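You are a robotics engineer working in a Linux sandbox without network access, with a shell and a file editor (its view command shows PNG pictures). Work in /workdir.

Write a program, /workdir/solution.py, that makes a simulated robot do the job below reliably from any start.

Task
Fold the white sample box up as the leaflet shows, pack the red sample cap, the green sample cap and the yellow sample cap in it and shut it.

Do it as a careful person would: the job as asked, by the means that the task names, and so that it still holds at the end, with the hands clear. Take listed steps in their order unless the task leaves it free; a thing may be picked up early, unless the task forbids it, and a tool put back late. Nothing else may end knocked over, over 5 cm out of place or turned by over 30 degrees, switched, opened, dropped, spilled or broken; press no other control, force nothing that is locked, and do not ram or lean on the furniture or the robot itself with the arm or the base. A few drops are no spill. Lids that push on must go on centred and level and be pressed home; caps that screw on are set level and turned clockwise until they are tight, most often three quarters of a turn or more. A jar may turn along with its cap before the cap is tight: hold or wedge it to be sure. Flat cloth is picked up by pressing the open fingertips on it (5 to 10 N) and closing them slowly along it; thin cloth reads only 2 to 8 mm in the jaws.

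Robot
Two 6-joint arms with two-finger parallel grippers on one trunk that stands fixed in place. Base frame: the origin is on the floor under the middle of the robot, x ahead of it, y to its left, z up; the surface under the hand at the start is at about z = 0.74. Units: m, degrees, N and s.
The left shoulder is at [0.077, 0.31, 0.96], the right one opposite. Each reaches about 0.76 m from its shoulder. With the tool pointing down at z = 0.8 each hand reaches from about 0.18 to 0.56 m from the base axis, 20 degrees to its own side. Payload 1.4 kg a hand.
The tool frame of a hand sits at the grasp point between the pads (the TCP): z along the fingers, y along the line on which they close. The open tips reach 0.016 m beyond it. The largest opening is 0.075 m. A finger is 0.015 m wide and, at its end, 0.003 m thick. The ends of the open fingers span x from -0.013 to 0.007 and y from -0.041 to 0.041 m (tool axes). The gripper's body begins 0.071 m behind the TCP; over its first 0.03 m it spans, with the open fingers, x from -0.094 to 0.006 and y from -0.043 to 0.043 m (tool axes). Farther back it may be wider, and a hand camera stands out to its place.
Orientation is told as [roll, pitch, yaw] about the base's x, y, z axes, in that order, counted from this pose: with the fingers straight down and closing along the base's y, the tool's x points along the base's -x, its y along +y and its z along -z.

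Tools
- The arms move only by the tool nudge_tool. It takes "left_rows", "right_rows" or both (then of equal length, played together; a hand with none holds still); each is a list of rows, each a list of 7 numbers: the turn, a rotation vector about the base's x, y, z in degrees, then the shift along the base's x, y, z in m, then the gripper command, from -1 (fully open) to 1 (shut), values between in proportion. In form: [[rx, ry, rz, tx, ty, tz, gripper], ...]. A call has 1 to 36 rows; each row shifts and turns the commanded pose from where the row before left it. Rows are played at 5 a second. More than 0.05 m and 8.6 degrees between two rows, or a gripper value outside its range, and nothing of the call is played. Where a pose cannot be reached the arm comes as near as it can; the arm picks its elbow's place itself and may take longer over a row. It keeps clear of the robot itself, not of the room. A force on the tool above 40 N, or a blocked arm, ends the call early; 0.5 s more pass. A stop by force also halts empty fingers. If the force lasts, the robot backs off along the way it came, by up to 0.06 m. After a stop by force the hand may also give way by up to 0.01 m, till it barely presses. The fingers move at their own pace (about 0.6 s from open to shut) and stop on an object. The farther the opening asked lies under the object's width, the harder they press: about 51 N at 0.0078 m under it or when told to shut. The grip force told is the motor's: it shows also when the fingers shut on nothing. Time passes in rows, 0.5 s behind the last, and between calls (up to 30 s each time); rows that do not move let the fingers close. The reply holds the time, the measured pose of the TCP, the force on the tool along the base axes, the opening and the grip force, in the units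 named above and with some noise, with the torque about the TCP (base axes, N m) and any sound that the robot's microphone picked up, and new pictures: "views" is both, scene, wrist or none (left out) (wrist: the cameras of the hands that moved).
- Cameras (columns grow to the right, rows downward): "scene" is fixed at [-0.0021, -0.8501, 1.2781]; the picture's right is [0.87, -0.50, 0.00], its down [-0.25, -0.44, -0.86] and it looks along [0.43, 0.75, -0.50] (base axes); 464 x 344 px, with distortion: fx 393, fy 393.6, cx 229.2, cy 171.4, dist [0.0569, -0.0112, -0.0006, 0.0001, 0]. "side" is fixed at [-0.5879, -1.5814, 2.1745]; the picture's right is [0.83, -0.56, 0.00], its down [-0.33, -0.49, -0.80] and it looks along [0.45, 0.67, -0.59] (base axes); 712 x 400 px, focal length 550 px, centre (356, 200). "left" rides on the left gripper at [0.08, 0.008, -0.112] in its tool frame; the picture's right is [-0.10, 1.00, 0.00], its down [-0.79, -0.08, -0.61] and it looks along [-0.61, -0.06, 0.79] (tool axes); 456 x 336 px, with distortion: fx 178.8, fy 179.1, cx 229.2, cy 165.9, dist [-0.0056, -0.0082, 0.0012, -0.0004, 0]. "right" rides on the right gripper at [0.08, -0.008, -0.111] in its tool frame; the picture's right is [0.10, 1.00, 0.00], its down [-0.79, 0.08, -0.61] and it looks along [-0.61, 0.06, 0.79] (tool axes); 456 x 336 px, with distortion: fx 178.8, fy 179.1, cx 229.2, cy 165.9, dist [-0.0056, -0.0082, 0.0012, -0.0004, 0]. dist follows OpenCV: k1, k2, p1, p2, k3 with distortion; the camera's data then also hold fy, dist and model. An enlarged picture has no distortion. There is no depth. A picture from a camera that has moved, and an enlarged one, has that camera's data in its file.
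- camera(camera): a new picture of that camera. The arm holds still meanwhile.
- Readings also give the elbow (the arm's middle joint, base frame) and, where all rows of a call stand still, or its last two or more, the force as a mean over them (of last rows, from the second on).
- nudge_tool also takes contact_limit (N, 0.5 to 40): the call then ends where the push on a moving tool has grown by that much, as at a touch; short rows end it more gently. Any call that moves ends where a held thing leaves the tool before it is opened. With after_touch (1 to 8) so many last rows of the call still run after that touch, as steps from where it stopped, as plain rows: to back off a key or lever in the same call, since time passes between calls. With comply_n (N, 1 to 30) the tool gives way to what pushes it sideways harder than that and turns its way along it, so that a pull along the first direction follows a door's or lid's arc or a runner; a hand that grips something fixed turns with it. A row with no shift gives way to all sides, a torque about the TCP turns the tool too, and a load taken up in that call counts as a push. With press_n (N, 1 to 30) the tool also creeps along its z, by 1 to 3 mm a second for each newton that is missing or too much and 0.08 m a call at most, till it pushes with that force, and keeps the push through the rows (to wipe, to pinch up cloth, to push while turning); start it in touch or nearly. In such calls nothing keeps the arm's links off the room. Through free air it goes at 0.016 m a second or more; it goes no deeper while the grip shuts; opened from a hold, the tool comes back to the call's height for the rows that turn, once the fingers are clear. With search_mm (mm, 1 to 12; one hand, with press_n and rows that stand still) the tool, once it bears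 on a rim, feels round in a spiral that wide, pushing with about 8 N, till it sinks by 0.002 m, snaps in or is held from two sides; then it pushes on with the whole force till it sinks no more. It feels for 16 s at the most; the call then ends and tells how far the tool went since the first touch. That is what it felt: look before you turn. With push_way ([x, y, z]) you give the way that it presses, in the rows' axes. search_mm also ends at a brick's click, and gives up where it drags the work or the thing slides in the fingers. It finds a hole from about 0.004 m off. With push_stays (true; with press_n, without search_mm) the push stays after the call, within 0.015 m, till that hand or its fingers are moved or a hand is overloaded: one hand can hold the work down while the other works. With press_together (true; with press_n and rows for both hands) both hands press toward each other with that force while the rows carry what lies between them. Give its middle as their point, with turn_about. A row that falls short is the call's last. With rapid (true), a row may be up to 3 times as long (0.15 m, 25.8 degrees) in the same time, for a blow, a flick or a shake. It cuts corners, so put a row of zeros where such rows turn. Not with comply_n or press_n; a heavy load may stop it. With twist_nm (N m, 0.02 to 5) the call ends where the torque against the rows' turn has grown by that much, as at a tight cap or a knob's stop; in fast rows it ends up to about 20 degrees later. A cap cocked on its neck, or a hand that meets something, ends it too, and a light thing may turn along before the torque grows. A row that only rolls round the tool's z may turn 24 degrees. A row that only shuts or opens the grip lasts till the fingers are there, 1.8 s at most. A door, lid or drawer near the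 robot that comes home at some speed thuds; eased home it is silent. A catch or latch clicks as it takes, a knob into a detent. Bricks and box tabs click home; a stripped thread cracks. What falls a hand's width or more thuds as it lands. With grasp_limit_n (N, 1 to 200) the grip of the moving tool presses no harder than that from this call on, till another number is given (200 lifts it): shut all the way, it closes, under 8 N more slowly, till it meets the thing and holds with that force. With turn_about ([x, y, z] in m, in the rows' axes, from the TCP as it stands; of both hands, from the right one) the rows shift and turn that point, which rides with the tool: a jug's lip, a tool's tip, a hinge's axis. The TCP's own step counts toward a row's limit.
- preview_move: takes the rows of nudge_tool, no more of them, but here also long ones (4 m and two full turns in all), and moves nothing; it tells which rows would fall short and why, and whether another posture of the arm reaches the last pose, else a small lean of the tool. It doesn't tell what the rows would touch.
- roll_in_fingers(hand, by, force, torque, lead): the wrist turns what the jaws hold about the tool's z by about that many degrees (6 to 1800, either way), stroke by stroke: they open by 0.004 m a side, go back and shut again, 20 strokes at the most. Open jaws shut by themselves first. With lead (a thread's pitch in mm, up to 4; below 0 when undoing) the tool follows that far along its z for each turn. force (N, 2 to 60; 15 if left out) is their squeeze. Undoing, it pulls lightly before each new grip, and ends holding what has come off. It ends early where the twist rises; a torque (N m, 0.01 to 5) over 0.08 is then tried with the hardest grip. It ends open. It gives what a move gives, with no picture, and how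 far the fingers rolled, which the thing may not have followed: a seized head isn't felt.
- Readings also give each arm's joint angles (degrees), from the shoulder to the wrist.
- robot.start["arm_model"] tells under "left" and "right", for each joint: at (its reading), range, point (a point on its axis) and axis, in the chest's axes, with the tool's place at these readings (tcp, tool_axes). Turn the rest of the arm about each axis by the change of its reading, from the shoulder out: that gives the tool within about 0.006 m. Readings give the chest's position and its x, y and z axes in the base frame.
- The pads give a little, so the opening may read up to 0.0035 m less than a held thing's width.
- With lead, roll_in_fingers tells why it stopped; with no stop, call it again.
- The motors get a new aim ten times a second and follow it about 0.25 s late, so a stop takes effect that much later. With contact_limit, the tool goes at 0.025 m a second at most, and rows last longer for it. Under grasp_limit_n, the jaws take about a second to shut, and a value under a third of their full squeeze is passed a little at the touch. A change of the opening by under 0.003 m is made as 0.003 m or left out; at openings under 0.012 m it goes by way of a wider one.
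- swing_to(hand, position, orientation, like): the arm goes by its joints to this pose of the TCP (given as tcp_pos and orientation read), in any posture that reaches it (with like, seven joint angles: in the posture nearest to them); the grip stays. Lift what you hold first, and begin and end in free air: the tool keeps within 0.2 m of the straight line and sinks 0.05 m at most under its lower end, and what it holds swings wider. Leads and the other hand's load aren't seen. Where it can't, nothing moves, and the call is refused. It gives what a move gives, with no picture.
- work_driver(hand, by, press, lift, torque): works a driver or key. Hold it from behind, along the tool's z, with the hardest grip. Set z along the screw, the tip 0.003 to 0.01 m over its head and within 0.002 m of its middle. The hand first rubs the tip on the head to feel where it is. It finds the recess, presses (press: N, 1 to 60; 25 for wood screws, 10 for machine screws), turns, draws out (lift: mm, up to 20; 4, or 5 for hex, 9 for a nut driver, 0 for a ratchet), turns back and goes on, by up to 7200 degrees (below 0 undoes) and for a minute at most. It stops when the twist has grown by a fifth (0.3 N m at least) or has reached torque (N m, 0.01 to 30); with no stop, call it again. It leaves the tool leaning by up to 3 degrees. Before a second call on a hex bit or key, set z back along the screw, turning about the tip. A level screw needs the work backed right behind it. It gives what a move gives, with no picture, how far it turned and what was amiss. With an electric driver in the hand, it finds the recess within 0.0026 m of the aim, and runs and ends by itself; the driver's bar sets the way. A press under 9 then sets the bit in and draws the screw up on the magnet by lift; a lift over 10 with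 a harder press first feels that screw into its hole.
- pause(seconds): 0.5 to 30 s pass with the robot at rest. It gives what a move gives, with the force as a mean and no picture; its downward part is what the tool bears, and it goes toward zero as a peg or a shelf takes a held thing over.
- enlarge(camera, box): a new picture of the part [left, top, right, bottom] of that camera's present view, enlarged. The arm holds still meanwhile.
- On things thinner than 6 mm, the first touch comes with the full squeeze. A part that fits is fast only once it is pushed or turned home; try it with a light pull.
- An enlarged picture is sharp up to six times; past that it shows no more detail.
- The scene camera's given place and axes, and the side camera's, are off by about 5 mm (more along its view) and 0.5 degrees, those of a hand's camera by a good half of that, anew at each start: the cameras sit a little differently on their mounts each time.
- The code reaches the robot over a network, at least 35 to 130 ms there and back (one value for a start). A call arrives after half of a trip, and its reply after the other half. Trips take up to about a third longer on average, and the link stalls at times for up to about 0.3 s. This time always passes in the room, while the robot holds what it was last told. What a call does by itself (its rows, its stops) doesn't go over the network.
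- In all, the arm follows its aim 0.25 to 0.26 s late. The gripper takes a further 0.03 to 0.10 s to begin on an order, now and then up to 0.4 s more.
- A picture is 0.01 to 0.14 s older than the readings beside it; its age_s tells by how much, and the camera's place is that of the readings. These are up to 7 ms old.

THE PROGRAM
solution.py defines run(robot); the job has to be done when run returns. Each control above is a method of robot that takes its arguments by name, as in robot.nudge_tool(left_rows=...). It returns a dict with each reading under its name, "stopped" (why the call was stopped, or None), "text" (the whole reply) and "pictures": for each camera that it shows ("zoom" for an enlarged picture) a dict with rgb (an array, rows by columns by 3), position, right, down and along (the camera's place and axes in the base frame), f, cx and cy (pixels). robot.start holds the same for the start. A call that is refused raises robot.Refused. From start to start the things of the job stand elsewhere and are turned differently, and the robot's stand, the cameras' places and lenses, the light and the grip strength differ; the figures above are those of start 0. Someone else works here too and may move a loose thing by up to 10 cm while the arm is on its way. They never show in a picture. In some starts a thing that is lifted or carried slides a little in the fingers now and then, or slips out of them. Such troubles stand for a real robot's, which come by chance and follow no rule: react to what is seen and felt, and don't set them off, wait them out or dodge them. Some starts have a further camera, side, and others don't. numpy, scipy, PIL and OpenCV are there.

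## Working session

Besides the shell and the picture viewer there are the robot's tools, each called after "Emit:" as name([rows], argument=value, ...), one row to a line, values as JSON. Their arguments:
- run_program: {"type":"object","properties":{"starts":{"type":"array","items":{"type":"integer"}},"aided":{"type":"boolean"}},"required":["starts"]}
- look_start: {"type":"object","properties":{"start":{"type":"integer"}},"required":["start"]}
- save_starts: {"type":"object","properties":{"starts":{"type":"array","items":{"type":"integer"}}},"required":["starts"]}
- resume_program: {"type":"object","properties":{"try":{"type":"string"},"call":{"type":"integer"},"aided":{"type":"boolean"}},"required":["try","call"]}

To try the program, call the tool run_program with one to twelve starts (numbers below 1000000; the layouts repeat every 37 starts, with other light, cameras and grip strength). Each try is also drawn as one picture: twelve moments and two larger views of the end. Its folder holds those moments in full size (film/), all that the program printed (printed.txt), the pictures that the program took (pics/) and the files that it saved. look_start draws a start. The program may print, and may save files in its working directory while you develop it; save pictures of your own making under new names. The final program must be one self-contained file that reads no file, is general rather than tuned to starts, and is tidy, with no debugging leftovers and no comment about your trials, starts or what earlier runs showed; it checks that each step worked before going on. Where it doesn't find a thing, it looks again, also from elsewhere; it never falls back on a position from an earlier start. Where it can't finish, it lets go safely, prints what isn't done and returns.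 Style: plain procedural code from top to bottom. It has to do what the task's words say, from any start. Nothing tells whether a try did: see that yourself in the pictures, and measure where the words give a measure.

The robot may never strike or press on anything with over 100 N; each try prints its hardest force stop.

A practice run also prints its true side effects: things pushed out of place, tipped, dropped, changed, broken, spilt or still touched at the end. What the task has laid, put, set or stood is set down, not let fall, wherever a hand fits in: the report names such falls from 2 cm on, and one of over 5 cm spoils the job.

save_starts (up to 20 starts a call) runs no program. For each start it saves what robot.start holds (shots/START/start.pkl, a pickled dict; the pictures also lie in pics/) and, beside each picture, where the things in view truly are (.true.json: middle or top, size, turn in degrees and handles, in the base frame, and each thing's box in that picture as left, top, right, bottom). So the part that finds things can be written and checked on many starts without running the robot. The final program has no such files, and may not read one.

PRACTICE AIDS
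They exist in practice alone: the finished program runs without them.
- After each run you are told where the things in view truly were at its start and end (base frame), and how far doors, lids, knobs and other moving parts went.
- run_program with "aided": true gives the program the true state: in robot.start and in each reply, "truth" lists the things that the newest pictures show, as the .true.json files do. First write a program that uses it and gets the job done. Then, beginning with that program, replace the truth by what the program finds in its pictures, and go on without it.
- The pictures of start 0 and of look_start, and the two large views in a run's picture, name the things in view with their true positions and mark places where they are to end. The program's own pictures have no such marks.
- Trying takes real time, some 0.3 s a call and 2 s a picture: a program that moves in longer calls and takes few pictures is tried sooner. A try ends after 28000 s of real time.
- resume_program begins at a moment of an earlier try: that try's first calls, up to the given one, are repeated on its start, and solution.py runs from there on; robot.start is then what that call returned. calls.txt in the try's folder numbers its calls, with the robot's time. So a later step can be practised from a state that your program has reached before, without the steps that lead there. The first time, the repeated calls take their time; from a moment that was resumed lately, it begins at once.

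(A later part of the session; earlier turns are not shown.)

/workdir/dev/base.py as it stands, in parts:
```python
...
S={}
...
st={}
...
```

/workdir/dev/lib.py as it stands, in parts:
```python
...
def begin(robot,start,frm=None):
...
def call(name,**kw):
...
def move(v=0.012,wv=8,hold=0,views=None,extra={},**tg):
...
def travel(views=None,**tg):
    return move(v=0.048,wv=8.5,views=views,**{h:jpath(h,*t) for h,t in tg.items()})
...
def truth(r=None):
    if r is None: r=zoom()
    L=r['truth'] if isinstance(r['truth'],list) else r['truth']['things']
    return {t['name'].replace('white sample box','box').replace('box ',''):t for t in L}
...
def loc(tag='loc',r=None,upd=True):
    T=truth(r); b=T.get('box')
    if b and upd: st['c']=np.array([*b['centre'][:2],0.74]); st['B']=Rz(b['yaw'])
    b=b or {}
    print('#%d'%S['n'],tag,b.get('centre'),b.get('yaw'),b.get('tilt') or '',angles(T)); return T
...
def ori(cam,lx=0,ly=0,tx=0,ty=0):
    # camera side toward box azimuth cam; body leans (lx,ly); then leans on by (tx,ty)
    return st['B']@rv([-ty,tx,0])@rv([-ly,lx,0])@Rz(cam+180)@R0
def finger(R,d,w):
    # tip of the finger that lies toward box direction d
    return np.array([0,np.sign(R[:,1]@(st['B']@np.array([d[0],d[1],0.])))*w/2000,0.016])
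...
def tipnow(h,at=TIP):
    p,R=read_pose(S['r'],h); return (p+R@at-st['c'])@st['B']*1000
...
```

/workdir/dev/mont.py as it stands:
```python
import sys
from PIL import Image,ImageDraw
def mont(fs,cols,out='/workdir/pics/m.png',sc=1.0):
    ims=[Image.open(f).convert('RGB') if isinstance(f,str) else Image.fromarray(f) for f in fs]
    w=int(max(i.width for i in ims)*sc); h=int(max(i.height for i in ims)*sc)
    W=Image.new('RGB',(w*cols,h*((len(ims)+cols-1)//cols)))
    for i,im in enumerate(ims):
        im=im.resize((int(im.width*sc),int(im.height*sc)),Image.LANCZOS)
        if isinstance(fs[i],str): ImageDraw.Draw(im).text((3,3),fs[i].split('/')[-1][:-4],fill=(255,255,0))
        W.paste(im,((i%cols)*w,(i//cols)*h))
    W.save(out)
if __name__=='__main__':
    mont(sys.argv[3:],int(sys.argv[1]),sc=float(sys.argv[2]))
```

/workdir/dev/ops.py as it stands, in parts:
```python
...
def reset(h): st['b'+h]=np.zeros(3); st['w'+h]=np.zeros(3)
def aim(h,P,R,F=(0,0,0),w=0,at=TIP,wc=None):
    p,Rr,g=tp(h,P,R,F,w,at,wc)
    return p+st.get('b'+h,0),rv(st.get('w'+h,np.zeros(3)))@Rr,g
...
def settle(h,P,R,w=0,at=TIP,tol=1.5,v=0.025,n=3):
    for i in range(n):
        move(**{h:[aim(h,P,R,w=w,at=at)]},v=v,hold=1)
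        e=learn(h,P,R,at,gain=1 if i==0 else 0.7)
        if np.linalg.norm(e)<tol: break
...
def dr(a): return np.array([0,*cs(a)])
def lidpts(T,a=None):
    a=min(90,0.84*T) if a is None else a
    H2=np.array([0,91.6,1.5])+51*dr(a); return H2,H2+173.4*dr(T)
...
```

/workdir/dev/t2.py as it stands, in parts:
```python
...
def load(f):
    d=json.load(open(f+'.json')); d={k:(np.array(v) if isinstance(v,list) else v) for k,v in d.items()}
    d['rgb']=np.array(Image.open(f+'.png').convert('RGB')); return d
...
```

View /workdir/pics/leaf.png

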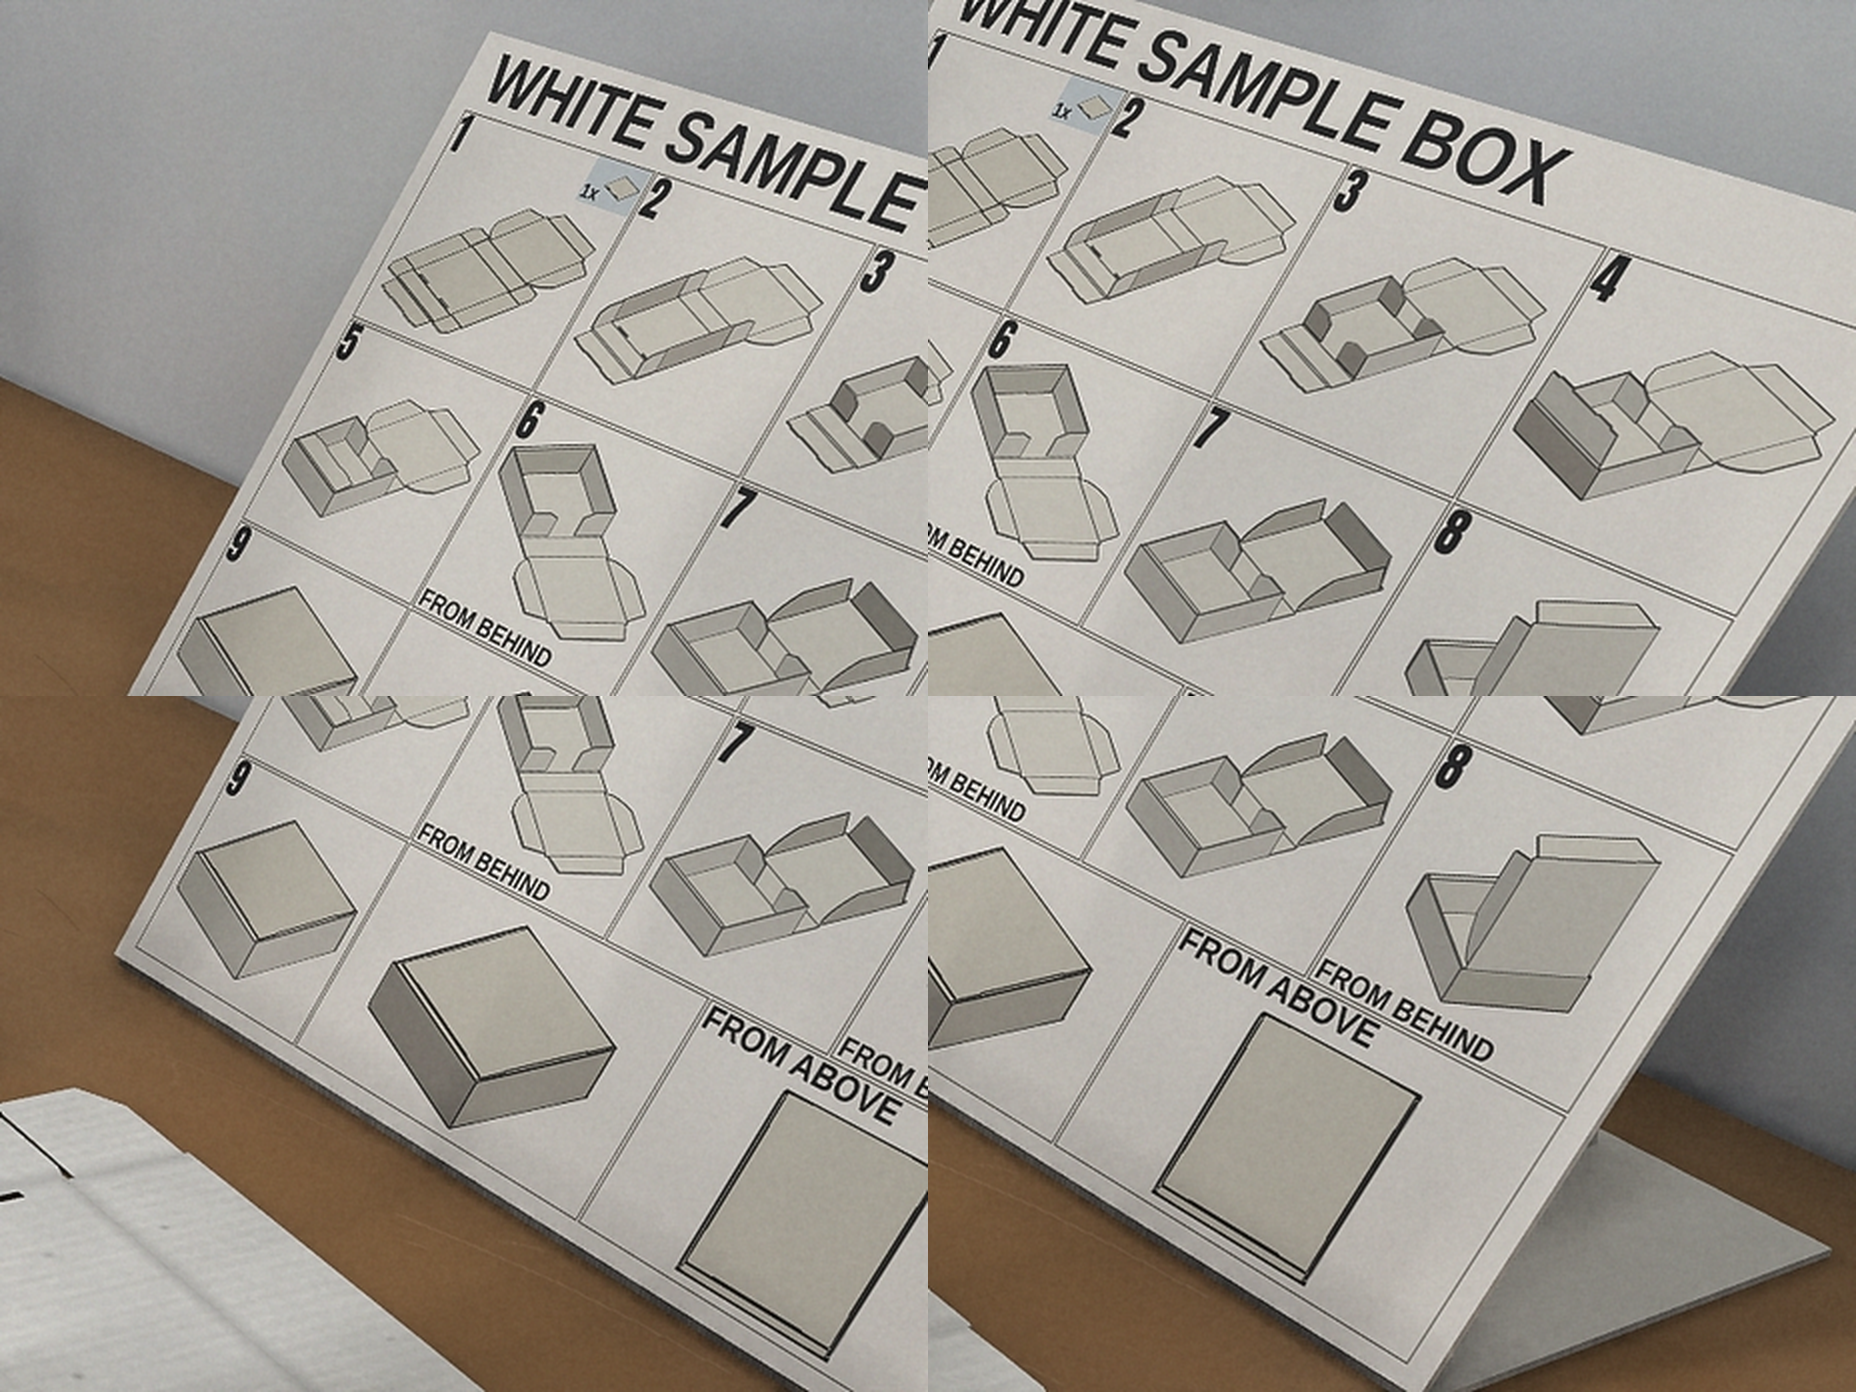

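```bash
cd /workdir; cat >> dev/ops.py <<'EOF'
def tuck(T):
    a,b,f=[T[k]['now'] if k in T else 90 for k in('back wall','lid','lid flap')]; h='left'; H=lidpts(180)[0]
    RL=ori(90,0,0,0,-43); A=np.array([0.006,0,0.016])
    move(left=[aim(h,(0,-66,63),RL,at=A),aim(h,(0,-66,70),RL,at=A),aim(h,(0,-140,80),RL,at=A)],v=0.02); reset(h)
    def wp(t,w,lean=38,F=(0,0,0),s=24,off=2):
        R=ori(0,8,0,0,-lean); return H+(173.4-s)*dr(t)-off*dr(t+90),R,F,w,finger(R,(0,1),w)
    def step(tag,*a,right=None,**k):
        P,R,F,w,at=wp(*a,**k); kw=dict(left=[aim(h,P,R,F,w,at)])
        if right: kw['right']=[right]
        move(**kw,v=0.01,hold=1); e=P-tipnow(h,at); loc('%s %s %.0f'%(tag,e.round(0),S['r']['left_gripper_width']*1000),upd=False)
    P,R,F,w,at=wp(a+b-8,70); travel(left=aim(h,P+[0,-60,15],R,F,w,at)); settle(h,P,R,w,at,n=2)
    step('land',157,70,F=(0,0,-1.2))
    RR=ori(0,0,0,0,25); reset('right')
    move(right=[aim('right',(0,110,90),RR),aim('right',(0,108,42),RR)],v=0.02); settle('right',(0,102,42),RR,n=1)
    def back(F): return aim('right',(0,95,42),RR,(0,-F,0))
    step('touch',157,44,F=(0,2,-1.5),right=back(2))
    step('push',157,42,F=(0,5,-2.5),right=back(5))
    step('bend',158,30,F=(0,5,-2.5),right=back(5))
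    step('down',165,30,F=(0,5,-2.5),right=back(5))
    step('down',172,30,F=(0,5,-2.5),right=back(5))
    step('turn',172,30,lean=5,F=(0,1,-1.5),right=back(1))
    step('shut',181,30,lean=0,F=(0,0,-6),right=back(0.5))
    call('pause',seconds=20); loc(upd=False)
    move(right=[aim('right',(0,130,50),RR),aim('right',(0,150,130),RR)],v=0.02)
    step('ease',178,30,lean=0); step('ease',174,30,lean=0); step('off',160,30,lean=0)
    call('pause',seconds=30); loc()
EOF
cat > dev/e13.py <<'EOF'
def run(robot):
    begin(robot,2,('067_start2',424)); st['lax']=0
    tuck(truth(robot.start))
EOF
cat dev/lib.py dev/ops.py dev/e13.py > solution.py
```

```text
(no output)
```

Emit:
resume_program(try="067_start2", call=424, aided=true)

```text
start 2: the program ran to its end; ended at 734 s after 33 calls; force stops 0; side effects: sample carton lid is still touched; sample carton flap is still touched; picture: runs/068_start2/film.png
truly, at the start (base frame, m): white sample box middle [0.409, -0.18, 0.741], turned 172.0 degrees; red sample cap middle [0.278, 0.177, 0.753], turned 145.0 degrees; white sample box inside top [0.409, -0.182, 0.743], turned 172.0 degrees; green sample cap middle [0.496, 0.147, 0.753], turned 28.0 degrees; yellow sample cap middle [0.381, 0.129, 0.753], turned 1.0 degrees; white sample box right side middle [0.298, -0.164, 0.741], turned to 0.0 degrees (shut 90.0, open 0.0); white sample box right front ear middle [0.315, -0.048, 0.741], turned to -0.0 degrees (shut 90.0, open 0.0); white sample box front wall middle [0.426, -0.064, 0.741], turned to -0.0 degrees (shut 90.0, open 0.0); white sample box right back ear middle [0.282, -0.28, 0.741], turned to 0.0 degrees (shut 90.0, open 0.0); purple paste jar middle [0.235, 0.345, 0.759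], turned -90.0 degrees; white sample box inner wall middle [0.434, -0.007, 0.741], turned to 0.0 degrees (shut 90.0, open 0.0); white sample box wall top middle [0.43, -0.035, 0.741], turned to -0.0 degrees (shut 90.0, open 0.0); white sample box back wall middle [0.393, -0.296, 0.741], turned to -0.0 degrees (shut 90.0, open 0.0); white sample box left side middle [0.52, -0.196, 0.741], turned to 0.0 degrees (shut 90.0, open 0.0); teal box middle [0.42, 0.43, 0.767], turned -90.0 degrees; white sample box left front ear middle [0.537, -0.08, 0.741], turned to -0.0 degrees (shut 90.0, open 0.0)
truly, at the end (base frame, m): white sample box middle [0.426, 0.075, 0.741], turned 177.0 degrees; red sample cap middle [0.369, 0.041, 0.756], turned -178.0 degrees; white sample box inside top [0.426, 0.073, 0.743], turned 177.0 degrees; green sample cap middle [0.48, 0.024, 0.756], turned -40.0 degrees; yellow sample cap middle [0.423, 0.022, 0.756], turned -43.0 degrees; white sample box lid flap middle [0.426, 0.08, 0.912], turned to 158.4 degrees (shut 90.0, open 0.0); white sample box lid middle [0.424, 0.034, 0.863], turned to 35.6 degrees (shut 90.0, open 0.0); white sample box right lid wing middle [0.348, 0.056, 0.854], turned to 103.4 degrees (shut 90.0, open 0.0); white sample box left lid wing middle [0.503, 0.049, 0.854], turned to 100.6 degrees (shut 90.0, open 0.0); white sample box wall top middle [0.43, 0.163, 0.793], turned to 81.6 degrees (shut 90.0, open 0.0); white sample box back wall middle [0.422, -0.017, 0.767], turned to 90.4 degrees (shut 90.0, open 0.0); white sample box right side middle [0.34, 0.079, 0.767], turned to 90.6 degrees (shut 90.0, open 0.0); white sample box left side middle [0.512, 0.071, 0.767], turned to 90.9 degrees (shut 90.0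, open 0.0); white sample box right back ear middle [0.365, -0.011, 0.767], turned to 89.9 degrees (shut 90.0, open 0.0); white sample box left back ear middle [0.48, -0.016, 0.767], turned to 89.9 degrees (shut 90.0, open 0.0); white sample box inner wall middle [0.43, 0.159, 0.768], turned to 97.5 degrees (shut 90.0, open 0.0)
truly, parts that move: white sample box right side turns from 90 (shut) to 0 (open) degrees: 0 at the start, 0 to 90.8 on the way, 90.6 at the end; white sample box right front ear turns from 90 (shut) to 0 (open) degrees: -0 at the start, -0 to -0 on the way, -0 at the end; white sample box front wall turns from 90 (shut) to 0 (open) degrees: -0 at the start, -0 to 89.8 on the way, 89.5 at the end; white sample box right back ear turns from 90 (shut) to 0 (open) degrees: 0 at the start, 0 to 90.1 on the way, 89.9 at the end; white sample box inner wall turns from 90 (shut) to 0 (open) degrees: 0 at the start, 0 to 98 on the way, 97.5 at the end; white sample box wall top turns from 90 (shut) to 0 (open) degrees: -0 at the start, -0 to 81.6 on the way, 81.6 at the end; white sample box back wall turns from 90 (shut) to 0 (open) degrees: -0 at the start, -0 to 90.5 on the way, 90.4 at the end; white sample box left side turns from 90 (shut) to 0 (open) degrees: 0 at the start, 0 to 90.9 on the way, 90.9 at the end
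#430 land [-2. -3. -1.] 70 [0.407, 0.044, 0.742] -178.0  lf=75 bw=90 wt=82 lbe=90 rbe=90 l=63 iw=98 fw=90 rlw=103 llw=101 ls=91
#434 touch [  2. -18. -23.] 45 [0.41, 0.051, 0.741] 180.0  lf=101 bw=85 lbe=90 rbe=89 l=56 wt=82 rlw=103 llw=101 iw=98 fw=90 ls=91
#436 push [  3. -23. -27.] 44 [0.411, 0.052, 0.741] 179.0  lf=106 bw=83 lbe=90 rbe=89 l=56 rlw=103 wt=82 llw=101 iw=98 fw=90 ls=91
#438 bend [  3. -25. -30.] 42 [0.412, 0.052, 0.741] 179.0  lf=108 bw=82 lbe=90 rbe=89 l=55 rlw=103 llw=101 wt=82 iw=98 fw=90 ls=91
#440 down [  4. -29. -42.] 42 [0.412, 0.053, 0.741] 178.0  lf=109 bw=80 lbe=89 rbe=89 l=59 rlw=103 wt=82 llw=101 iw=98 fw=90 ls=91
#442 down [  5. -31. -56.] 42 [0.413, 0.053, 0.741] 178.0  lf=110 bw=81 lbe=89 rbe=89 l=60 wt=82 rlw=103 llw=100 iw=98 fw=90 ls=91
#444 turn [  7. -78. -83.] 42 [0.417, 0.046, 0.772] 176.0 20 lf=108 bw=81 lbe=89 rbe=89 l=60 wt=82 rlw=103 llw=100 iw=98 fw=90 ls=91
#446 shut [ 15. -77. -63.] 31 [0.425, 0.044, 0.742] 174.0  bw=79 lf=158 l=58 rbe=89 lbe=89 rlw=104 llw=101 wt=82 rs=91 ls=91 iw=98
#448 loc [0.426, 0.044, 0.741] 174.0  bw=79 lf=157 l=59 rbe=89 lbe=89 rlw=104 llw=101 wt=82 rs=91 ls=91 iw=98
#451 ease [ 17. -74. -57.] 32 [0.426, 0.044, 0.741] 174.0  lf=157 l=56 rlw=103 llw=101 wt=82 bw=81 rs=91 ls=91 iw=98 fw=90 rbe=89
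#453 ease [ 17. -69. -50.] 32 [0.426, 0.044, 0.741] 175.0  lf=158 l=46 rlw=103 llw=101 wt=82 bw=89 rs=91 iw=98 ls=91 fw=90 lbe=90
#455 off [ 18. -41. -27.] 31 [0.426, 0.074, 0.741] 177.0  lf=158 l=36 rlw=103 llw=101 wt=82 bw=90 rs=91 ls=91 rbe=90 lbe=90 iw=98
#457 loc [0.426, 0.075, 0.741] 177.0  lf=158 l=36 rlw=103 llw=101 wt=82 bw=90 rs=91 ls=91 rbe=90 lbe=90 iw=98
```

```bash
cd /workdir; ls runs/068_start2/pics/*.png | tail -14 | tr '\n' ' '; python3 dev/mont.py 3 0.55 $(ls runs/068_start2/pics/*.png | tail -13 | head -3)
```

```text
runs/068_start2/pics/492_zoom.png runs/068_start2/pics/498_zoom.png runs/068_start2/pics/503_zoom.png runs/068_start2/pics/505_zoom.png runs/068_start2/pics/507_zoom.png runs/068_start2/pics/509_zoom.png runs/068_start2/pics/511_zoom.png runs/068_start2/pics/513_zoom.png runs/068_start2/pics/515_zoom.png runs/068_start2/pics/517_zoom.png runs/068_start2/pics/521_zoom.png runs/068_start2/pics/523_zoom.png runs/068_start2/pics/525_zoom.png runs/068_start2/pics/527_zoom.png 
```

View /workdir/pics/m.png

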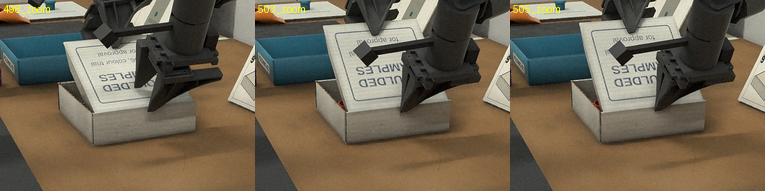

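```bash
cd /workdir; python3 - <<'EOF'
s=open('dev/ops.py').read()
i=s.rindex('def tuck(T):')
t=s[i:]
t=t.replace("wp(a+b-8,70)","wp(a+b-8,52,lean=15)").replace("step('land',157,70,F=(0,0,-1.2))","step('land',157,52,lean=15,F=(0,0,-1.2))")
t=t.replace("step('touch',157,44,F=(0,2,-1.5)","step('touch',157,44,lean=18,F=(0,2,-1.5)").replace("step('push',157,42,F","step('push',157,38,lean=25,F").replace("lean=38,F=(0,0,0),s=24","lean=32,F=(0,0,0),s=25")
t=t.replace("move(**kw,v=0.01,hold=1);","move(**kw,v=0.01,hold=1,views='wrist');")
open('dev/ops.py','w').write(s[:i]+t)
EOF
cat dev/lib.py dev/ops.py dev/e13.py > solution.py
```

```text
(no output)
```

Emit:
resume_program(try="067_start2", call=424, aided=true)

```text
start 2: the program ran to its end; ended at 734 s after 33 calls; force stops 0; side effects: sample carton lid is still touched; sample carton flap is still touched; picture: runs/069_start2/film.png
truly, at the start (base frame, m): white sample box middle [0.409, -0.18, 0.741], turned 172.0 degrees; red sample cap middle [0.278, 0.177, 0.753], turned 145.0 degrees; white sample box inside top [0.409, -0.182, 0.743], turned 172.0 degrees; green sample cap middle [0.496, 0.147, 0.753], turned 28.0 degrees; yellow sample cap middle [0.381, 0.129, 0.753], turned 1.0 degrees; white sample box right side middle [0.298, -0.164, 0.741], turned to 0.0 degrees (shut 90.0, open 0.0); white sample box right front ear middle [0.315, -0.048, 0.741], turned to -0.0 degrees (shut 90.0, open 0.0); white sample box front wall middle [0.426, -0.064, 0.741], turned to -0.0 degrees (shut 90.0, open 0.0); white sample box right back ear middle [0.282, -0.28, 0.741], turned to 0.0 degrees (shut 90.0, open 0.0); purple paste jar middle [0.235, 0.345, 0.759], turned -90.0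 degrees; white sample box inner wall middle [0.434, -0.007, 0.741], turned to 0.0 degrees (shut 90.0, open 0.0); white sample box wall top middle [0.43, -0.035, 0.741], turned to -0.0 degrees (shut 90.0, open 0.0); white sample box back wall middle [0.393, -0.296, 0.741], turned to -0.0 degrees (shut 90.0, open 0.0); white sample box left side middle [0.52, -0.196, 0.741], turned to 0.0 degrees (shut 90.0, open 0.0); teal box middle [0.42, 0.43, 0.767], turned -90.0 degrees; white sample box left front ear middle [0.537, -0.08, 0.741], turned to -0.0 degrees (shut 90.0, open 0.0)
truly, at the end (base frame, m): white sample box middle [0.41, 0.033, 0.741], turned -177.0 degrees; white sample box lid flap middle [0.405, 0.112, 0.831], turned to 76.0 degrees (shut 90.0, open 0.0); white sample box wall top middle [0.404, 0.121, 0.793], turned to 81.6 degrees (shut 90.0, open 0.0); white sample box lid middle [0.41, 0.019, 0.821], turned to 75.3 degrees (shut 90.0, open 0.0); white sample box inner wall middle [0.405, 0.117, 0.768], turned to 97.5 degrees (shut 90.0, open 0.0); white sample box front wall middle [0.404, 0.125, 0.767], turned to 89.5 degrees (shut 90.0, open 0.0); white sample box right front ear middle [0.347, 0.118, 0.767], turned to 89.6 degrees (shut 90.0, open 0.0); white sample box right lid wing middle [0.332, 0.024, 0.803], turned to 102.4 degrees (shut 90.0, open 0.0); white sample box back wall middle [0.415, -0.06, 0.767], turned to 85.7 degrees (shut 90.0, open 0.0); white sample box right side middle [0.323, 0.028, 0.767], turned to 90.5 degrees (shut 90.0, open 0.0); white sample box right back ear middle [0.357, -0.059, 0.767], turned to 89.4 degrees (shut 90.0, open 0.0); purple paste jar middle [0.235, 0.345, 0.759], turned -90.0 degrees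; box leaflet middle [0.742, -0.121, 0.873], turned -82.0 degrees; teal box middle [0.42, 0.43, 0.767], turned -90.0 degrees
truly, parts that move: white sample box right side turns from 90 (shut) to 0 (open) degrees: 0 at the start, 0 to 90.5 on the way, 90.5 at the end; white sample box right front ear turns from 90 (shut) to 0 (open) degrees: -0 at the start, -0 to 89.6 on the way, 89.6 at the end; white sample box front wall turns from 90 (shut) to 0 (open) degrees: -0 at the start, -0 to 89.8 on the way, 89.5 at the end; white sample box right back ear turns from 90 (shut) to 0 (open) degrees: 0 at the start, 0 to 90 on the way, 89.4 at the end; white sample box inner wall turns from 90 (shut) to 0 (open) degrees: 0 at the start, 0 to 97.5 on the way, 97.5 at the end; white sample box wall top turns from 90 (shut) to 0 (open) degrees: -0 at the start, -0 to 81.6 on the way, 81.6 at the end; white sample box back wall turns from 90 (shut) to 0 (open) degrees: -0 at the start, -0 to 90.5 on the way, 85.7 at the end; white sample box left side turns from 90 (shut) to 0 (open) degrees: 0 at the start, 0 to 90.8 on the way, 90.8 at the end
#430 land [ 0. -4.  1.] 52 [0.407, 0.041, 0.741] -178.0  lf=81 bw=90 wt=82 l=65 rbe=90 iw=98 fw=90 rlw=103 rfe=90 rs=90
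#434 touch [-1. -9.  3.] 45 [0.407, 0.037, 0.741] -178.0  lf=92 bw=90 rbe=90 wt=82 l=66 iw=98 fw=90 rlw=103 rfe=90 rs=90
#436 push [ -3. -11.   3.] 38 [0.406, 0.04, 0.741] -177.0  lf=120 bw=90 rbe=90 wt=82 l=67 iw=98 fw=90 rlw=103 rfe=90 ls=91 rs=90
#438 bend [-3. -9.  3.] 30 [0.406, 0.04, 0.741] -177.0  lf=128 bw=90 wt=82 rbe=90 l=66 iw=98 fw=90 rlw=103 rfe=90 llw=100 ls=91 rs=90
#440 down [ -4. -14.  -5.] 30 [0.406, 0.04, 0.741] -177.0  lf=130 bw=90 wt=82 rbe=90 l=70 iw=98 fw=90 rfe=90 rlw=103 llw=100 rs=90 ls=91
#442 down [ -4. -13.  -4.] 30 [0.406, 0.04, 0.741] -177.0  lf=130 bw=90 wt=82 iw=98 fw=90 rbe=90 l=78 rfe=90 rlw=103 llw=100 rs=90 ls=91
#444 turn [ -1. -21. -22.] 32 [0.408, 0.038, 0.741] -177.0  lf=123 bw=86 rbe=89 wt=82 l=75 iw=98 fw=90 rlw=103 rs=90 ls=91
#446 shut [ -2. -19. -19.] 36 [0.408, 0.037, 0.754] -177.0 8 wt=82 bw=87 lf=110 iw=98 fw=90 rbe=90 rfe=90 l=92 rlw=102 rs=90 ls=91
#448 loc [0.409, 0.036, 0.753] -177.0 7 wt=82 bw=87 lf=110 iw=98 fw=90 rbe=90 rfe=90 l=92 rlw=102 rs=90 ls=91
#451 ease [ -0. -21. -16.] 34 [0.409, 0.035, 0.756] -177.0 9 wt=82 lf=110 iw=98 fw=90 rfe=90 l=92 rlw=102 rs=90 ls=91 bw=87 rbe=90
#453 ease [ -0. -21.  -9.] 33 [0.409, 0.035, 0.758] -177.0 10 wt=82 lf=110 iw=98 fw=90 rfe=90 l=92 rlw=102 llw=100 rs=90 ls=91 bw=87 rbe=90
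#455 off [-1. -7.  3.] 30 [0.41, 0.033, 0.741] -177.0  lf=76 wt=82 l=76 iw=98 fw=90 rfe=90 rlw=102 llw=100 bw=86 rs=90 rbe=89
#457 loc [0.41, 0.033, 0.741] -177.0  lf=76 wt=82 l=75 iw=98 fw=90 rfe=90 rlw=102 bw=86 rs=90 rbe=89
```

```bash
cd /workdir; python3 dev/mont.py 4 0.8 $(ls runs/069_start2/pics/*left.png | tail -11 | head -8)
python3 - <<'EOF'
s=open('dev/ops.py').read()
i=s.rindex('def tuck(T):')
t=s[i:]
a=t.index("    step('push'"); b=t.index("    call('pause',seconds=20)")
t=t[:a]+"""    step('push',157,39,lean=25,F=(0,4,-2.5),right=back(4))
    step('down',166,39,lean=25,F=(0,4,-2.5),right=back(4))
    step('down',175,39,lean=25,F=(0,4,-2.5),right=back(4))
    step('open',176,55,lean=10,F=(0,0,-1.5),right=back(1))
    step('shut',181,60,lean=5,F=(0,0,-3),right=back(0.5))
"""+t[b:].replace("30,lean=0","60,lean=5").replace("160,60","140,60")
open('dev/ops.py','w').write(s[:i]+t)
EOF
cat dev/lib.py dev/ops.py dev/e13.py > solution.py
```

```text
(no output)
```

View /workdir/pics/m.png

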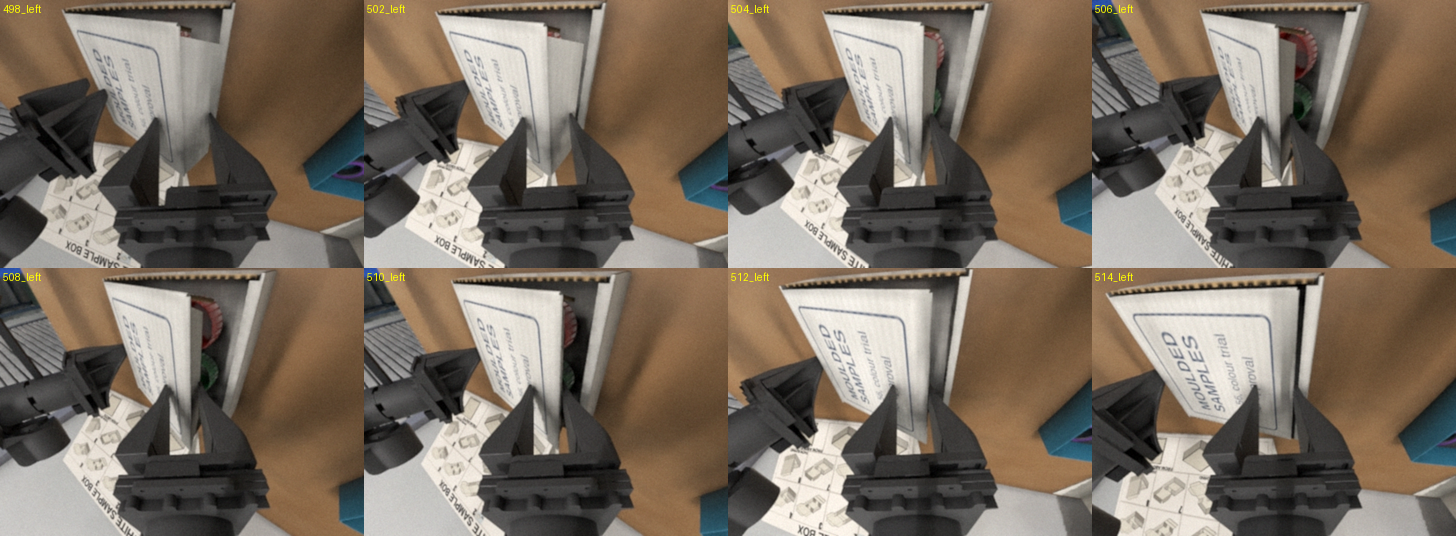

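Emit:
resume_program(try="067_start2", call=424, aided=true)

```text
start 2: the program ran to its end; ended at 732 s after 31 calls; force stops 0; side effects: none; picture: runs/070_start2/film.png
truly, at the start (base frame, m): white sample box middle [0.409, -0.18, 0.741], turned 172.0 degrees; red sample cap middle [0.278, 0.177, 0.753], turned 145.0 degrees; white sample box inside top [0.409, -0.182, 0.743], turned 172.0 degrees; green sample cap middle [0.496, 0.147, 0.753], turned 28.0 degrees; yellow sample cap middle [0.381, 0.129, 0.753], turned 1.0 degrees; white sample box right side middle [0.298, -0.164, 0.741], turned to 0.0 degrees (shut 90.0, open 0.0); white sample box right front ear middle [0.315, -0.048, 0.741], turned to -0.0 degrees (shut 90.0, open 0.0); white sample box front wall middle [0.426, -0.064, 0.741], turned to -0.0 degrees (shut 90.0, open 0.0); white sample box right back ear middle [0.282, -0.28, 0.741], turned to 0.0 degrees (shut 90.0, open 0.0); purple paste jar middle [0.235, 0.345, 0.759], turned -90.0 degrees; white sample box inner wall middle [0.434, -0.007, 0.741], turned to 0.0 degrees (shut 90.0, open 0.0); white sample box wall top middle [0.43, -0.035, 0.741], turned to -0.0 degrees (shut 90.0, open 0.0); white sample box back wall middle [0.393, -0.296, 0.741], turned to -0.0 degrees (shut 90.0, open 0.0); white sample box left side middle [0.52, -0.196, 0.741], turned to 0.0 degrees (shut 90.0, open 0.0); teal box middle [0.42, 0.43, 0.767], turned -90.0 degrees; white sample box left front ear middle [0.537, -0.08, 0.741], turned to -0.0 degrees (shut 90.0, open 0.0)
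truly, at the end (base frame, m): white sample box middle [0.408, 0.056, 0.741], turned -177.0 degrees; white sample box lid middle [0.408, 0.048, 0.798], turned to 88.7 degrees (shut 90.0, open 0.0); white sample box wall top middle [0.403, 0.144, 0.793], turned to 81.7 degrees (shut 90.0, open 0.0); white sample box lid flap middle [0.403, 0.136, 0.783], turned to 90.0 degrees (shut 90.0, open 0.0); white sample box back wall middle [0.413, -0.037, 0.767], turned to 87.3 degrees (shut 90.0, open 0.0); white sample box inner wall middle [0.403, 0.141, 0.768], turned to 97.4 degrees (shut 90.0, open 0.0); white sample box right lid wing middle [0.33, 0.049, 0.779], turned to 103.2 degrees (shut 90.0, open 0.0); white sample box front wall middle [0.402, 0.148, 0.767], turned to 89.5 degrees (shut 90.0, open 0.0); white sample box right back ear middle [0.355, -0.036, 0.767], turned to 89.5 degrees (shut 90.0, open 0.0); white sample box right front ear middle [0.346, 0.141, 0.767], turned to 89.6 degrees (shut 90.0, open 0.0); white sample box right side middle [0.321, 0.051, 0.767], turned to 90.5 degrees (shut 90.0, open 0.0); white sample box left side middle [0.494, 0.061, 0.767], turned to 90.8 degrees (shut 90.0, open 0.0); box leaflet middle [0.742, -0.121, 0.873], turned -82.0 degrees; purple paste jar middle [0.235, 0.345, 0.759], turned -90.0 degrees; teal box middle [0.42, 0.43, 0.767], turned -90.0 degrees
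truly, parts that move: white sample box right side turns from 90 (shut) to 0 (open) degrees: 0 at the start, 0 to 90.5 on the way, 90.5 at the end; white sample box right front ear turns from 90 (shut) to 0 (open) degrees: -0 at the start, -0 to 89.6 on the way, 89.6 at the end; white sample box front wall turns from 90 (shut) to 0 (open) degrees: -0 at the start, -0 to 89.8 on the way, 89.5 at the end; white sample box right back ear turns from 90 (shut) to 0 (open) degrees: 0 at the start, 0 to 90 on the way, 89.5 at the end; white sample box inner wall turns from 90 (shut) to 0 (open) degrees: 0 at the start, 0 to 97.5 on the way, 97.4 at the end; white sample box wall top turns from 90 (shut) to 0 (open) degrees: -0 at the start, -0 to 81.7 on the way, 81.7 at the end; white sample box back wall turns from 90 (shut) to 0 (open) degrees: -0 at the start, -0 to 90.5 on the way, 87.3 at the end; white sample box left side turns from 90 (shut) to 0 (open) degrees: 0 at the start, 0 to 90.8 on the way, 90.8 at the end
#430 land [ 0. -4. -0.] 52 [0.407, 0.04, 0.741] -178.0  lf=80 bw=90 wt=82 l=64 rbe=90 iw=98 fw=90 rfe=90 rlw=103 rs=90
#434 touch [-0. -9.  2.] 45 [0.407, 0.037, 0.741] -178.0  lf=93 bw=90 rbe=90 wt=82 l=65 iw=98 fw=90 rlw=103 rfe=90 rs=90
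#436 push [ -2. -10.   3.] 39 [0.407, 0.039, 0.741] -177.0  lf=113 bw=90 rbe=90 wt=82 l=66 iw=98 fw=90 rlw=103 rfe=90 ls=91 rs=90
#438 down [ -2. -13.  -2.] 39 [0.407, 0.039, 0.742] -177.0  lf=112 bw=90 wt=82 rbe=90 iw=98 l=72 fw=90 rfe=90 rlw=103 rs=90 ls=91
#440 down [ -3. -13.  -4.] 39 [0.407, 0.039, 0.741] -177.0  lf=107 bw=90 wt=82 iw=98 fw=90 rbe=90 l=81 rfe=90 rlw=103 rs=90 ls=91
#442 open [-0. -6. -2.] 55 [0.408, 0.056, 0.741] -177.0  lf=92 wt=82 bw=88 iw=97 fw=90 l=86 rbe=90 rlw=103 rs=90 ls=91
#444 shut [ -0.  -8. -10.] 60 [0.408, 0.056, 0.741] -177.0  wt=82 lf=90 bw=87 iw=97 fw=90 l=88 rbe=90 rfe=90 rlw=103 rs=90 ls=91
#446 loc [0.408, 0.056, 0.741] -177.0  wt=82 lf=90 bw=87 iw=97 fw=90 l=88 rbe=90 rfe=90 rlw=103 rs=90 ls=91
#449 ease [-0. -8. -2.] 60 [0.408, 0.056, 0.741] -177.0  wt=82 lf=90 iw=97 fw=90 l=89 rfe=90 rlw=103 rs=90 ls=91 bw=87 rbe=90
#451 ease [-1. -6.  3.] 60 [0.408, 0.056, 0.741] -177.0  wt=82 lf=90 iw=97 fw=90 l=89 rfe=90 rlw=103 rs=90 ls=91 bw=87 rbe=90
#453 off [-1. -5.  2.] 60 [0.408, 0.056, 0.741] -177.0  l=89 wt=82 lf=90 bw=87 iw=97 rlw=103 fw=90 rbe=90 rfe=90 rs=90 ls=91
#455 loc [0.408, 0.056, 0.741] -177.0  l=89 wt=82 lf=90 bw=87 iw=97 rlw=103 fw=90 rbe=90 rfe=90 rs=90 ls=91
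```

```bash
cd /workdir; python3 - <<'EOF'
s=open('dev/ops.py').read()
i=s.rindex('def tuck(T):')
t=s[i:]
t=t.replace("    call('pause',seconds=20)","    step('shut',181,60,lean=5,F=(0,0,-7),right=back(2)); step('shut',181,60,lean=5,F=(0,0,-11),right=back(2))\n    call('pause',seconds=5)")
open('dev/ops.py','w').write(s[:i]+t)
EOF
cat dev/lib.py dev/ops.py dev/e13.py > solution.py
```

```text
(no output)
```

Emit:
resume_program(try="067_start2", call=424, aided=true)

```text
start 2: the program ran to its end; ended at 721 s after 35 calls; force stops 0; side effects: none; picture: runs/071_start2/film.png
truly, at the start (base frame, m): white sample box middle [0.409, -0.18, 0.741], turned 172.0 degrees; red sample cap middle [0.278, 0.177, 0.753], turned 145.0 degrees; white sample box inside top [0.409, -0.182, 0.743], turned 172.0 degrees; green sample cap middle [0.496, 0.147, 0.753], turned 28.0 degrees; yellow sample cap middle [0.381, 0.129, 0.753], turned 1.0 degrees; white sample box right side middle [0.298, -0.164, 0.741], turned to 0.0 degrees (shut 90.0, open 0.0); white sample box right front ear middle [0.315, -0.048, 0.741], turned to -0.0 degrees (shut 90.0, open 0.0); white sample box front wall middle [0.426, -0.064, 0.741], turned to -0.0 degrees (shut 90.0, open 0.0); white sample box right back ear middle [0.282, -0.28, 0.741], turned to 0.0 degrees (shut 90.0, open 0.0); purple paste jar middle [0.235, 0.345, 0.759], turned -90.0 degrees; white sample box inner wall middle [0.434, -0.007, 0.741], turned to 0.0 degrees (shut 90.0, open 0.0); white sample box wall top middle [0.43, -0.035, 0.741], turned to -0.0 degrees (shut 90.0, open 0.0); white sample box back wall middle [0.393, -0.296, 0.741], turned to -0.0 degrees (shut 90.0, open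 0.0); white sample box left side middle [0.52, -0.196, 0.741], turned to 0.0 degrees (shut 90.0, open 0.0); teal box middle [0.42, 0.43, 0.767], turned -90.0 degrees; white sample box left front ear middle [0.537, -0.08, 0.741], turned to -0.0 degrees (shut 90.0, open 0.0)
truly, at the end (base frame, m): white sample box middle [0.409, 0.062, 0.741], turned -176.0 degrees; white sample box lid middle [0.41, 0.055, 0.797], turned to 89.6 degrees (shut 90.0, open 0.0); white sample box wall top middle [0.403, 0.151, 0.793], turned to 83.0 degrees (shut 90.0, open 0.0); white sample box lid flap middle [0.403, 0.142, 0.781], turned to 89.5 degrees (shut 90.0, open 0.0); white sample box right lid wing middle [0.332, 0.054, 0.778], turned to 103.1 degrees (shut 90.0, open 0.0); white sample box inner wall middle [0.403, 0.147, 0.768], turned to 96.2 degrees (shut 90.0, open 0.0); white sample box back wall middle [0.416, -0.03, 0.767], turned to 87.3 degrees (shut 90.0, open 0.0); white sample box front wall middle [0.403, 0.154, 0.767], turned to 89.5 degrees (shut 90.0, open 0.0); white sample box right back ear middle [0.358, -0.03, 0.767], turned to 89.5 degrees (shut 90.0, open 0.0); white sample box right front ear middle [0.346, 0.146, 0.767], turned to 89.6 degrees (shut 90.0, open 0.0); white sample box right side middle [0.323, 0.056, 0.767], turned to 90.5 degrees (shut 90.0, open 0.0); white sample box left side middle [0.495, 0.069, 0.767], turned to 90.8 degrees (shut 90.0, open 0.0); box leaflet middle [0.742, -0.121, 0.873], turned -82.0 degrees; purple paste jar middle [0.235, 0.345, 0.759], turned -90.0 degrees; teal box middle [0.42, 0.43, 0.767], turned -90.0 degrees
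truly, parts that move: white sample box right side turns from 90 (shut) to 0 (open) degrees: 0 at the start, 0 to 90.5 on the way, 90.5 at the end; white sample box right front ear turns from 90 (shut) to 0 (open) degrees: -0 at the start, -0 to 89.6 on the way, 89.6 at the end; white sample box front wall turns from 90 (shut) to 0 (open) degrees: -0 at the start, -0 to 89.8 on the way, 89.5 at the end; white sample box right back ear turns from 90 (shut) to 0 (open) degrees: 0 at the start, 0 to 90 on the way, 89.5 at the end; white sample box inner wall turns from 90 (shut) to 0 (open) degrees: 0 at the start, 0 to 97.5 on the way, 96.2 at the end; white sample box wall top turns from 90 (shut) to 0 (open) degrees: -0 at the start, -0 to 83 on the way, 83 at the end; white sample box back wall turns from 90 (shut) to 0 (open) degrees: -0 at the start, -0 to 90.5 on the way, 87.3 at the end; white sample box left side turns from 90 (shut) to 0 (open) degrees: 0 at the start, 0 to 90.8 on the way, 90.8 at the end
#430 land [-0. -4.  0.] 52 [0.407, 0.04, 0.741] -178.0  lf=79 bw=90 wt=82 l=65 rbe=90 iw=98 fw=90 rfe=90 rlw=103 rs=90
#434 touch [-1. -8.  3.] 43 [0.407, 0.037, 0.741] -178.0  lf=94 bw=90 rbe=90 wt=82 l=66 iw=98 fw=90 rlw=103 rfe=90 rs=90
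#436 push [-3. -9.  4.] 39 [0.407, 0.039, 0.741] -177.0  lf=110 bw=90 wt=82 rbe=90 l=67 iw=98 fw=90 rlw=103 rfe=90 ls=91 rs=90
#438 down [ -3. -12.  -1.] 39 [0.407, 0.039, 0.741] -177.0  lf=109 bw=90 wt=82 rbe=90 iw=98 fw=90 l=73 rfe=90 rlw=103 rs=90 ls=91
#440 down [ -3. -12.  -2.] 39 [0.407, 0.039, 0.741] -177.0  lf=105 wt=82 bw=90 iw=98 fw=90 rbe=90 l=82 rfe=90 rlw=103 rs=90 ls=91
#442 open [ 0. -7. -1.] 55 [0.409, 0.058, 0.741] -176.0  lf=91 wt=82 bw=87 iw=97 fw=90 l=87 rbe=90 rfe=90 rlw=103 rs=90 ls=91
#444 shut [ 1. -9. -9.] 60 [0.41, 0.061, 0.741] -176.0  lf=90 wt=82 bw=87 iw=97 fw=90 l=89 rbe=90 rfe=90 rlw=103 rs=90 ls=91
#446 shut [ 1. -9. -8.] 60 [0.41, 0.061, 0.741] -176.0  wt=82 lf=90 bw=87 iw=97 fw=90 l=89 rbe=90 rfe=90 rlw=103 rs=90 ls=91
#448 shut [ 1. -8. -6.] 60 [0.41, 0.061, 0.742] -176.0  wt=82 lf=90 bw=87 iw=97 fw=90 l=90 rbe=90 rfe=90 rlw=103 rs=90 ls=91
#450 loc [0.41, 0.061, 0.741] -176.0  wt=83 lf=90 bw=87 iw=96 fw=90 l=90 rbe=90 rfe=90 rlw=103 rs=90 ls=91
#453 ease [  1. -10.  -1.] 60 [0.41, 0.061, 0.741] -176.0  wt=83 lf=90 iw=96 fw=90 l=90 rfe=90 rlw=103 rs=90 ls=91 bw=87 rbe=90
#455 ease [-3. -6.  4.] 60 [0.409, 0.062, 0.741] -176.0  wt=83 lf=90 iw=96 fw=90 l=90 rfe=90 rlw=103 rs=90 ls=91 bw=87 rbe=90
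#457 off [-0. -5.  3.] 60 [0.409, 0.062, 0.741] -176.0  l=90 wt=83 lf=90 rlw=103 iw=96 bw=87 fw=90 rbe=90 rfe=90 rs=90 ls=91
#459 loc [0.409, 0.062, 0.741] -176.0  l=90 wt=83 lf=90 rlw=103 iw=96 bw=87 fw=90 rbe=90 rfe=90 rs=90 ls=91
```

```bash
cd /workdir; cat > dev/v0.py <<'EOF'
import numpy as np, cv2, pickle
from PIL import Image
out=[]
for s in (2,7,19,36):
    st=pickle.load(open('shots/%d/start.pkl'%s,'rb'))
    a=st['pictures']['right']['rgb'].astype(float)
    f=np.clip((a[...,2]-0.38*a[...,0])*1.8+20,0,255)
    out.append(np.vstack([a,np.dstack([f]*3)]))
Image.fromarray(np.hstack(out).astype(np.uint8)).save('pics/m.png')
print({k:v for k,v in st['pictures']['right'].items() if k!='rgb'}); print([k for k in st])
EOF
python3 dev/v0.py
```

```text
{'position': array([ 0.244 , -0.2349,  1.0844]), 'right': array([-0.0954,  0.9954,  0.0065]), 'down': array([0.786 , 0.0714, 0.6141]), 'along': array([ 0.6109,  0.0636, -0.7892]), 'f': 178.8, 'cx': 229.2, 'cy': 165.9, 'fy': 179.1, 'dist': array([-0.0056, -0.0082,  0.0012, -0.0004,  0.    ]), 'model': 'radial', 'age_s': 0.052}
['stopped', 'text', 'clock', 'left_tcp_pos', 'left_orientation', 'left_contact_force', 'left_ft_torque', 'left_gripper_width', 'left_grasp_force', 'left_joint angles', 'left_elbow', 'right_tcp_pos', 'right_orientation', 'right_contact_force', 'right_ft_torque', 'right_gripper_width', 'right_grasp_force', 'right_joint angles', 'right_elbow', 'chest position', 'chest axes', 'pictures', 'arm_model']
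```

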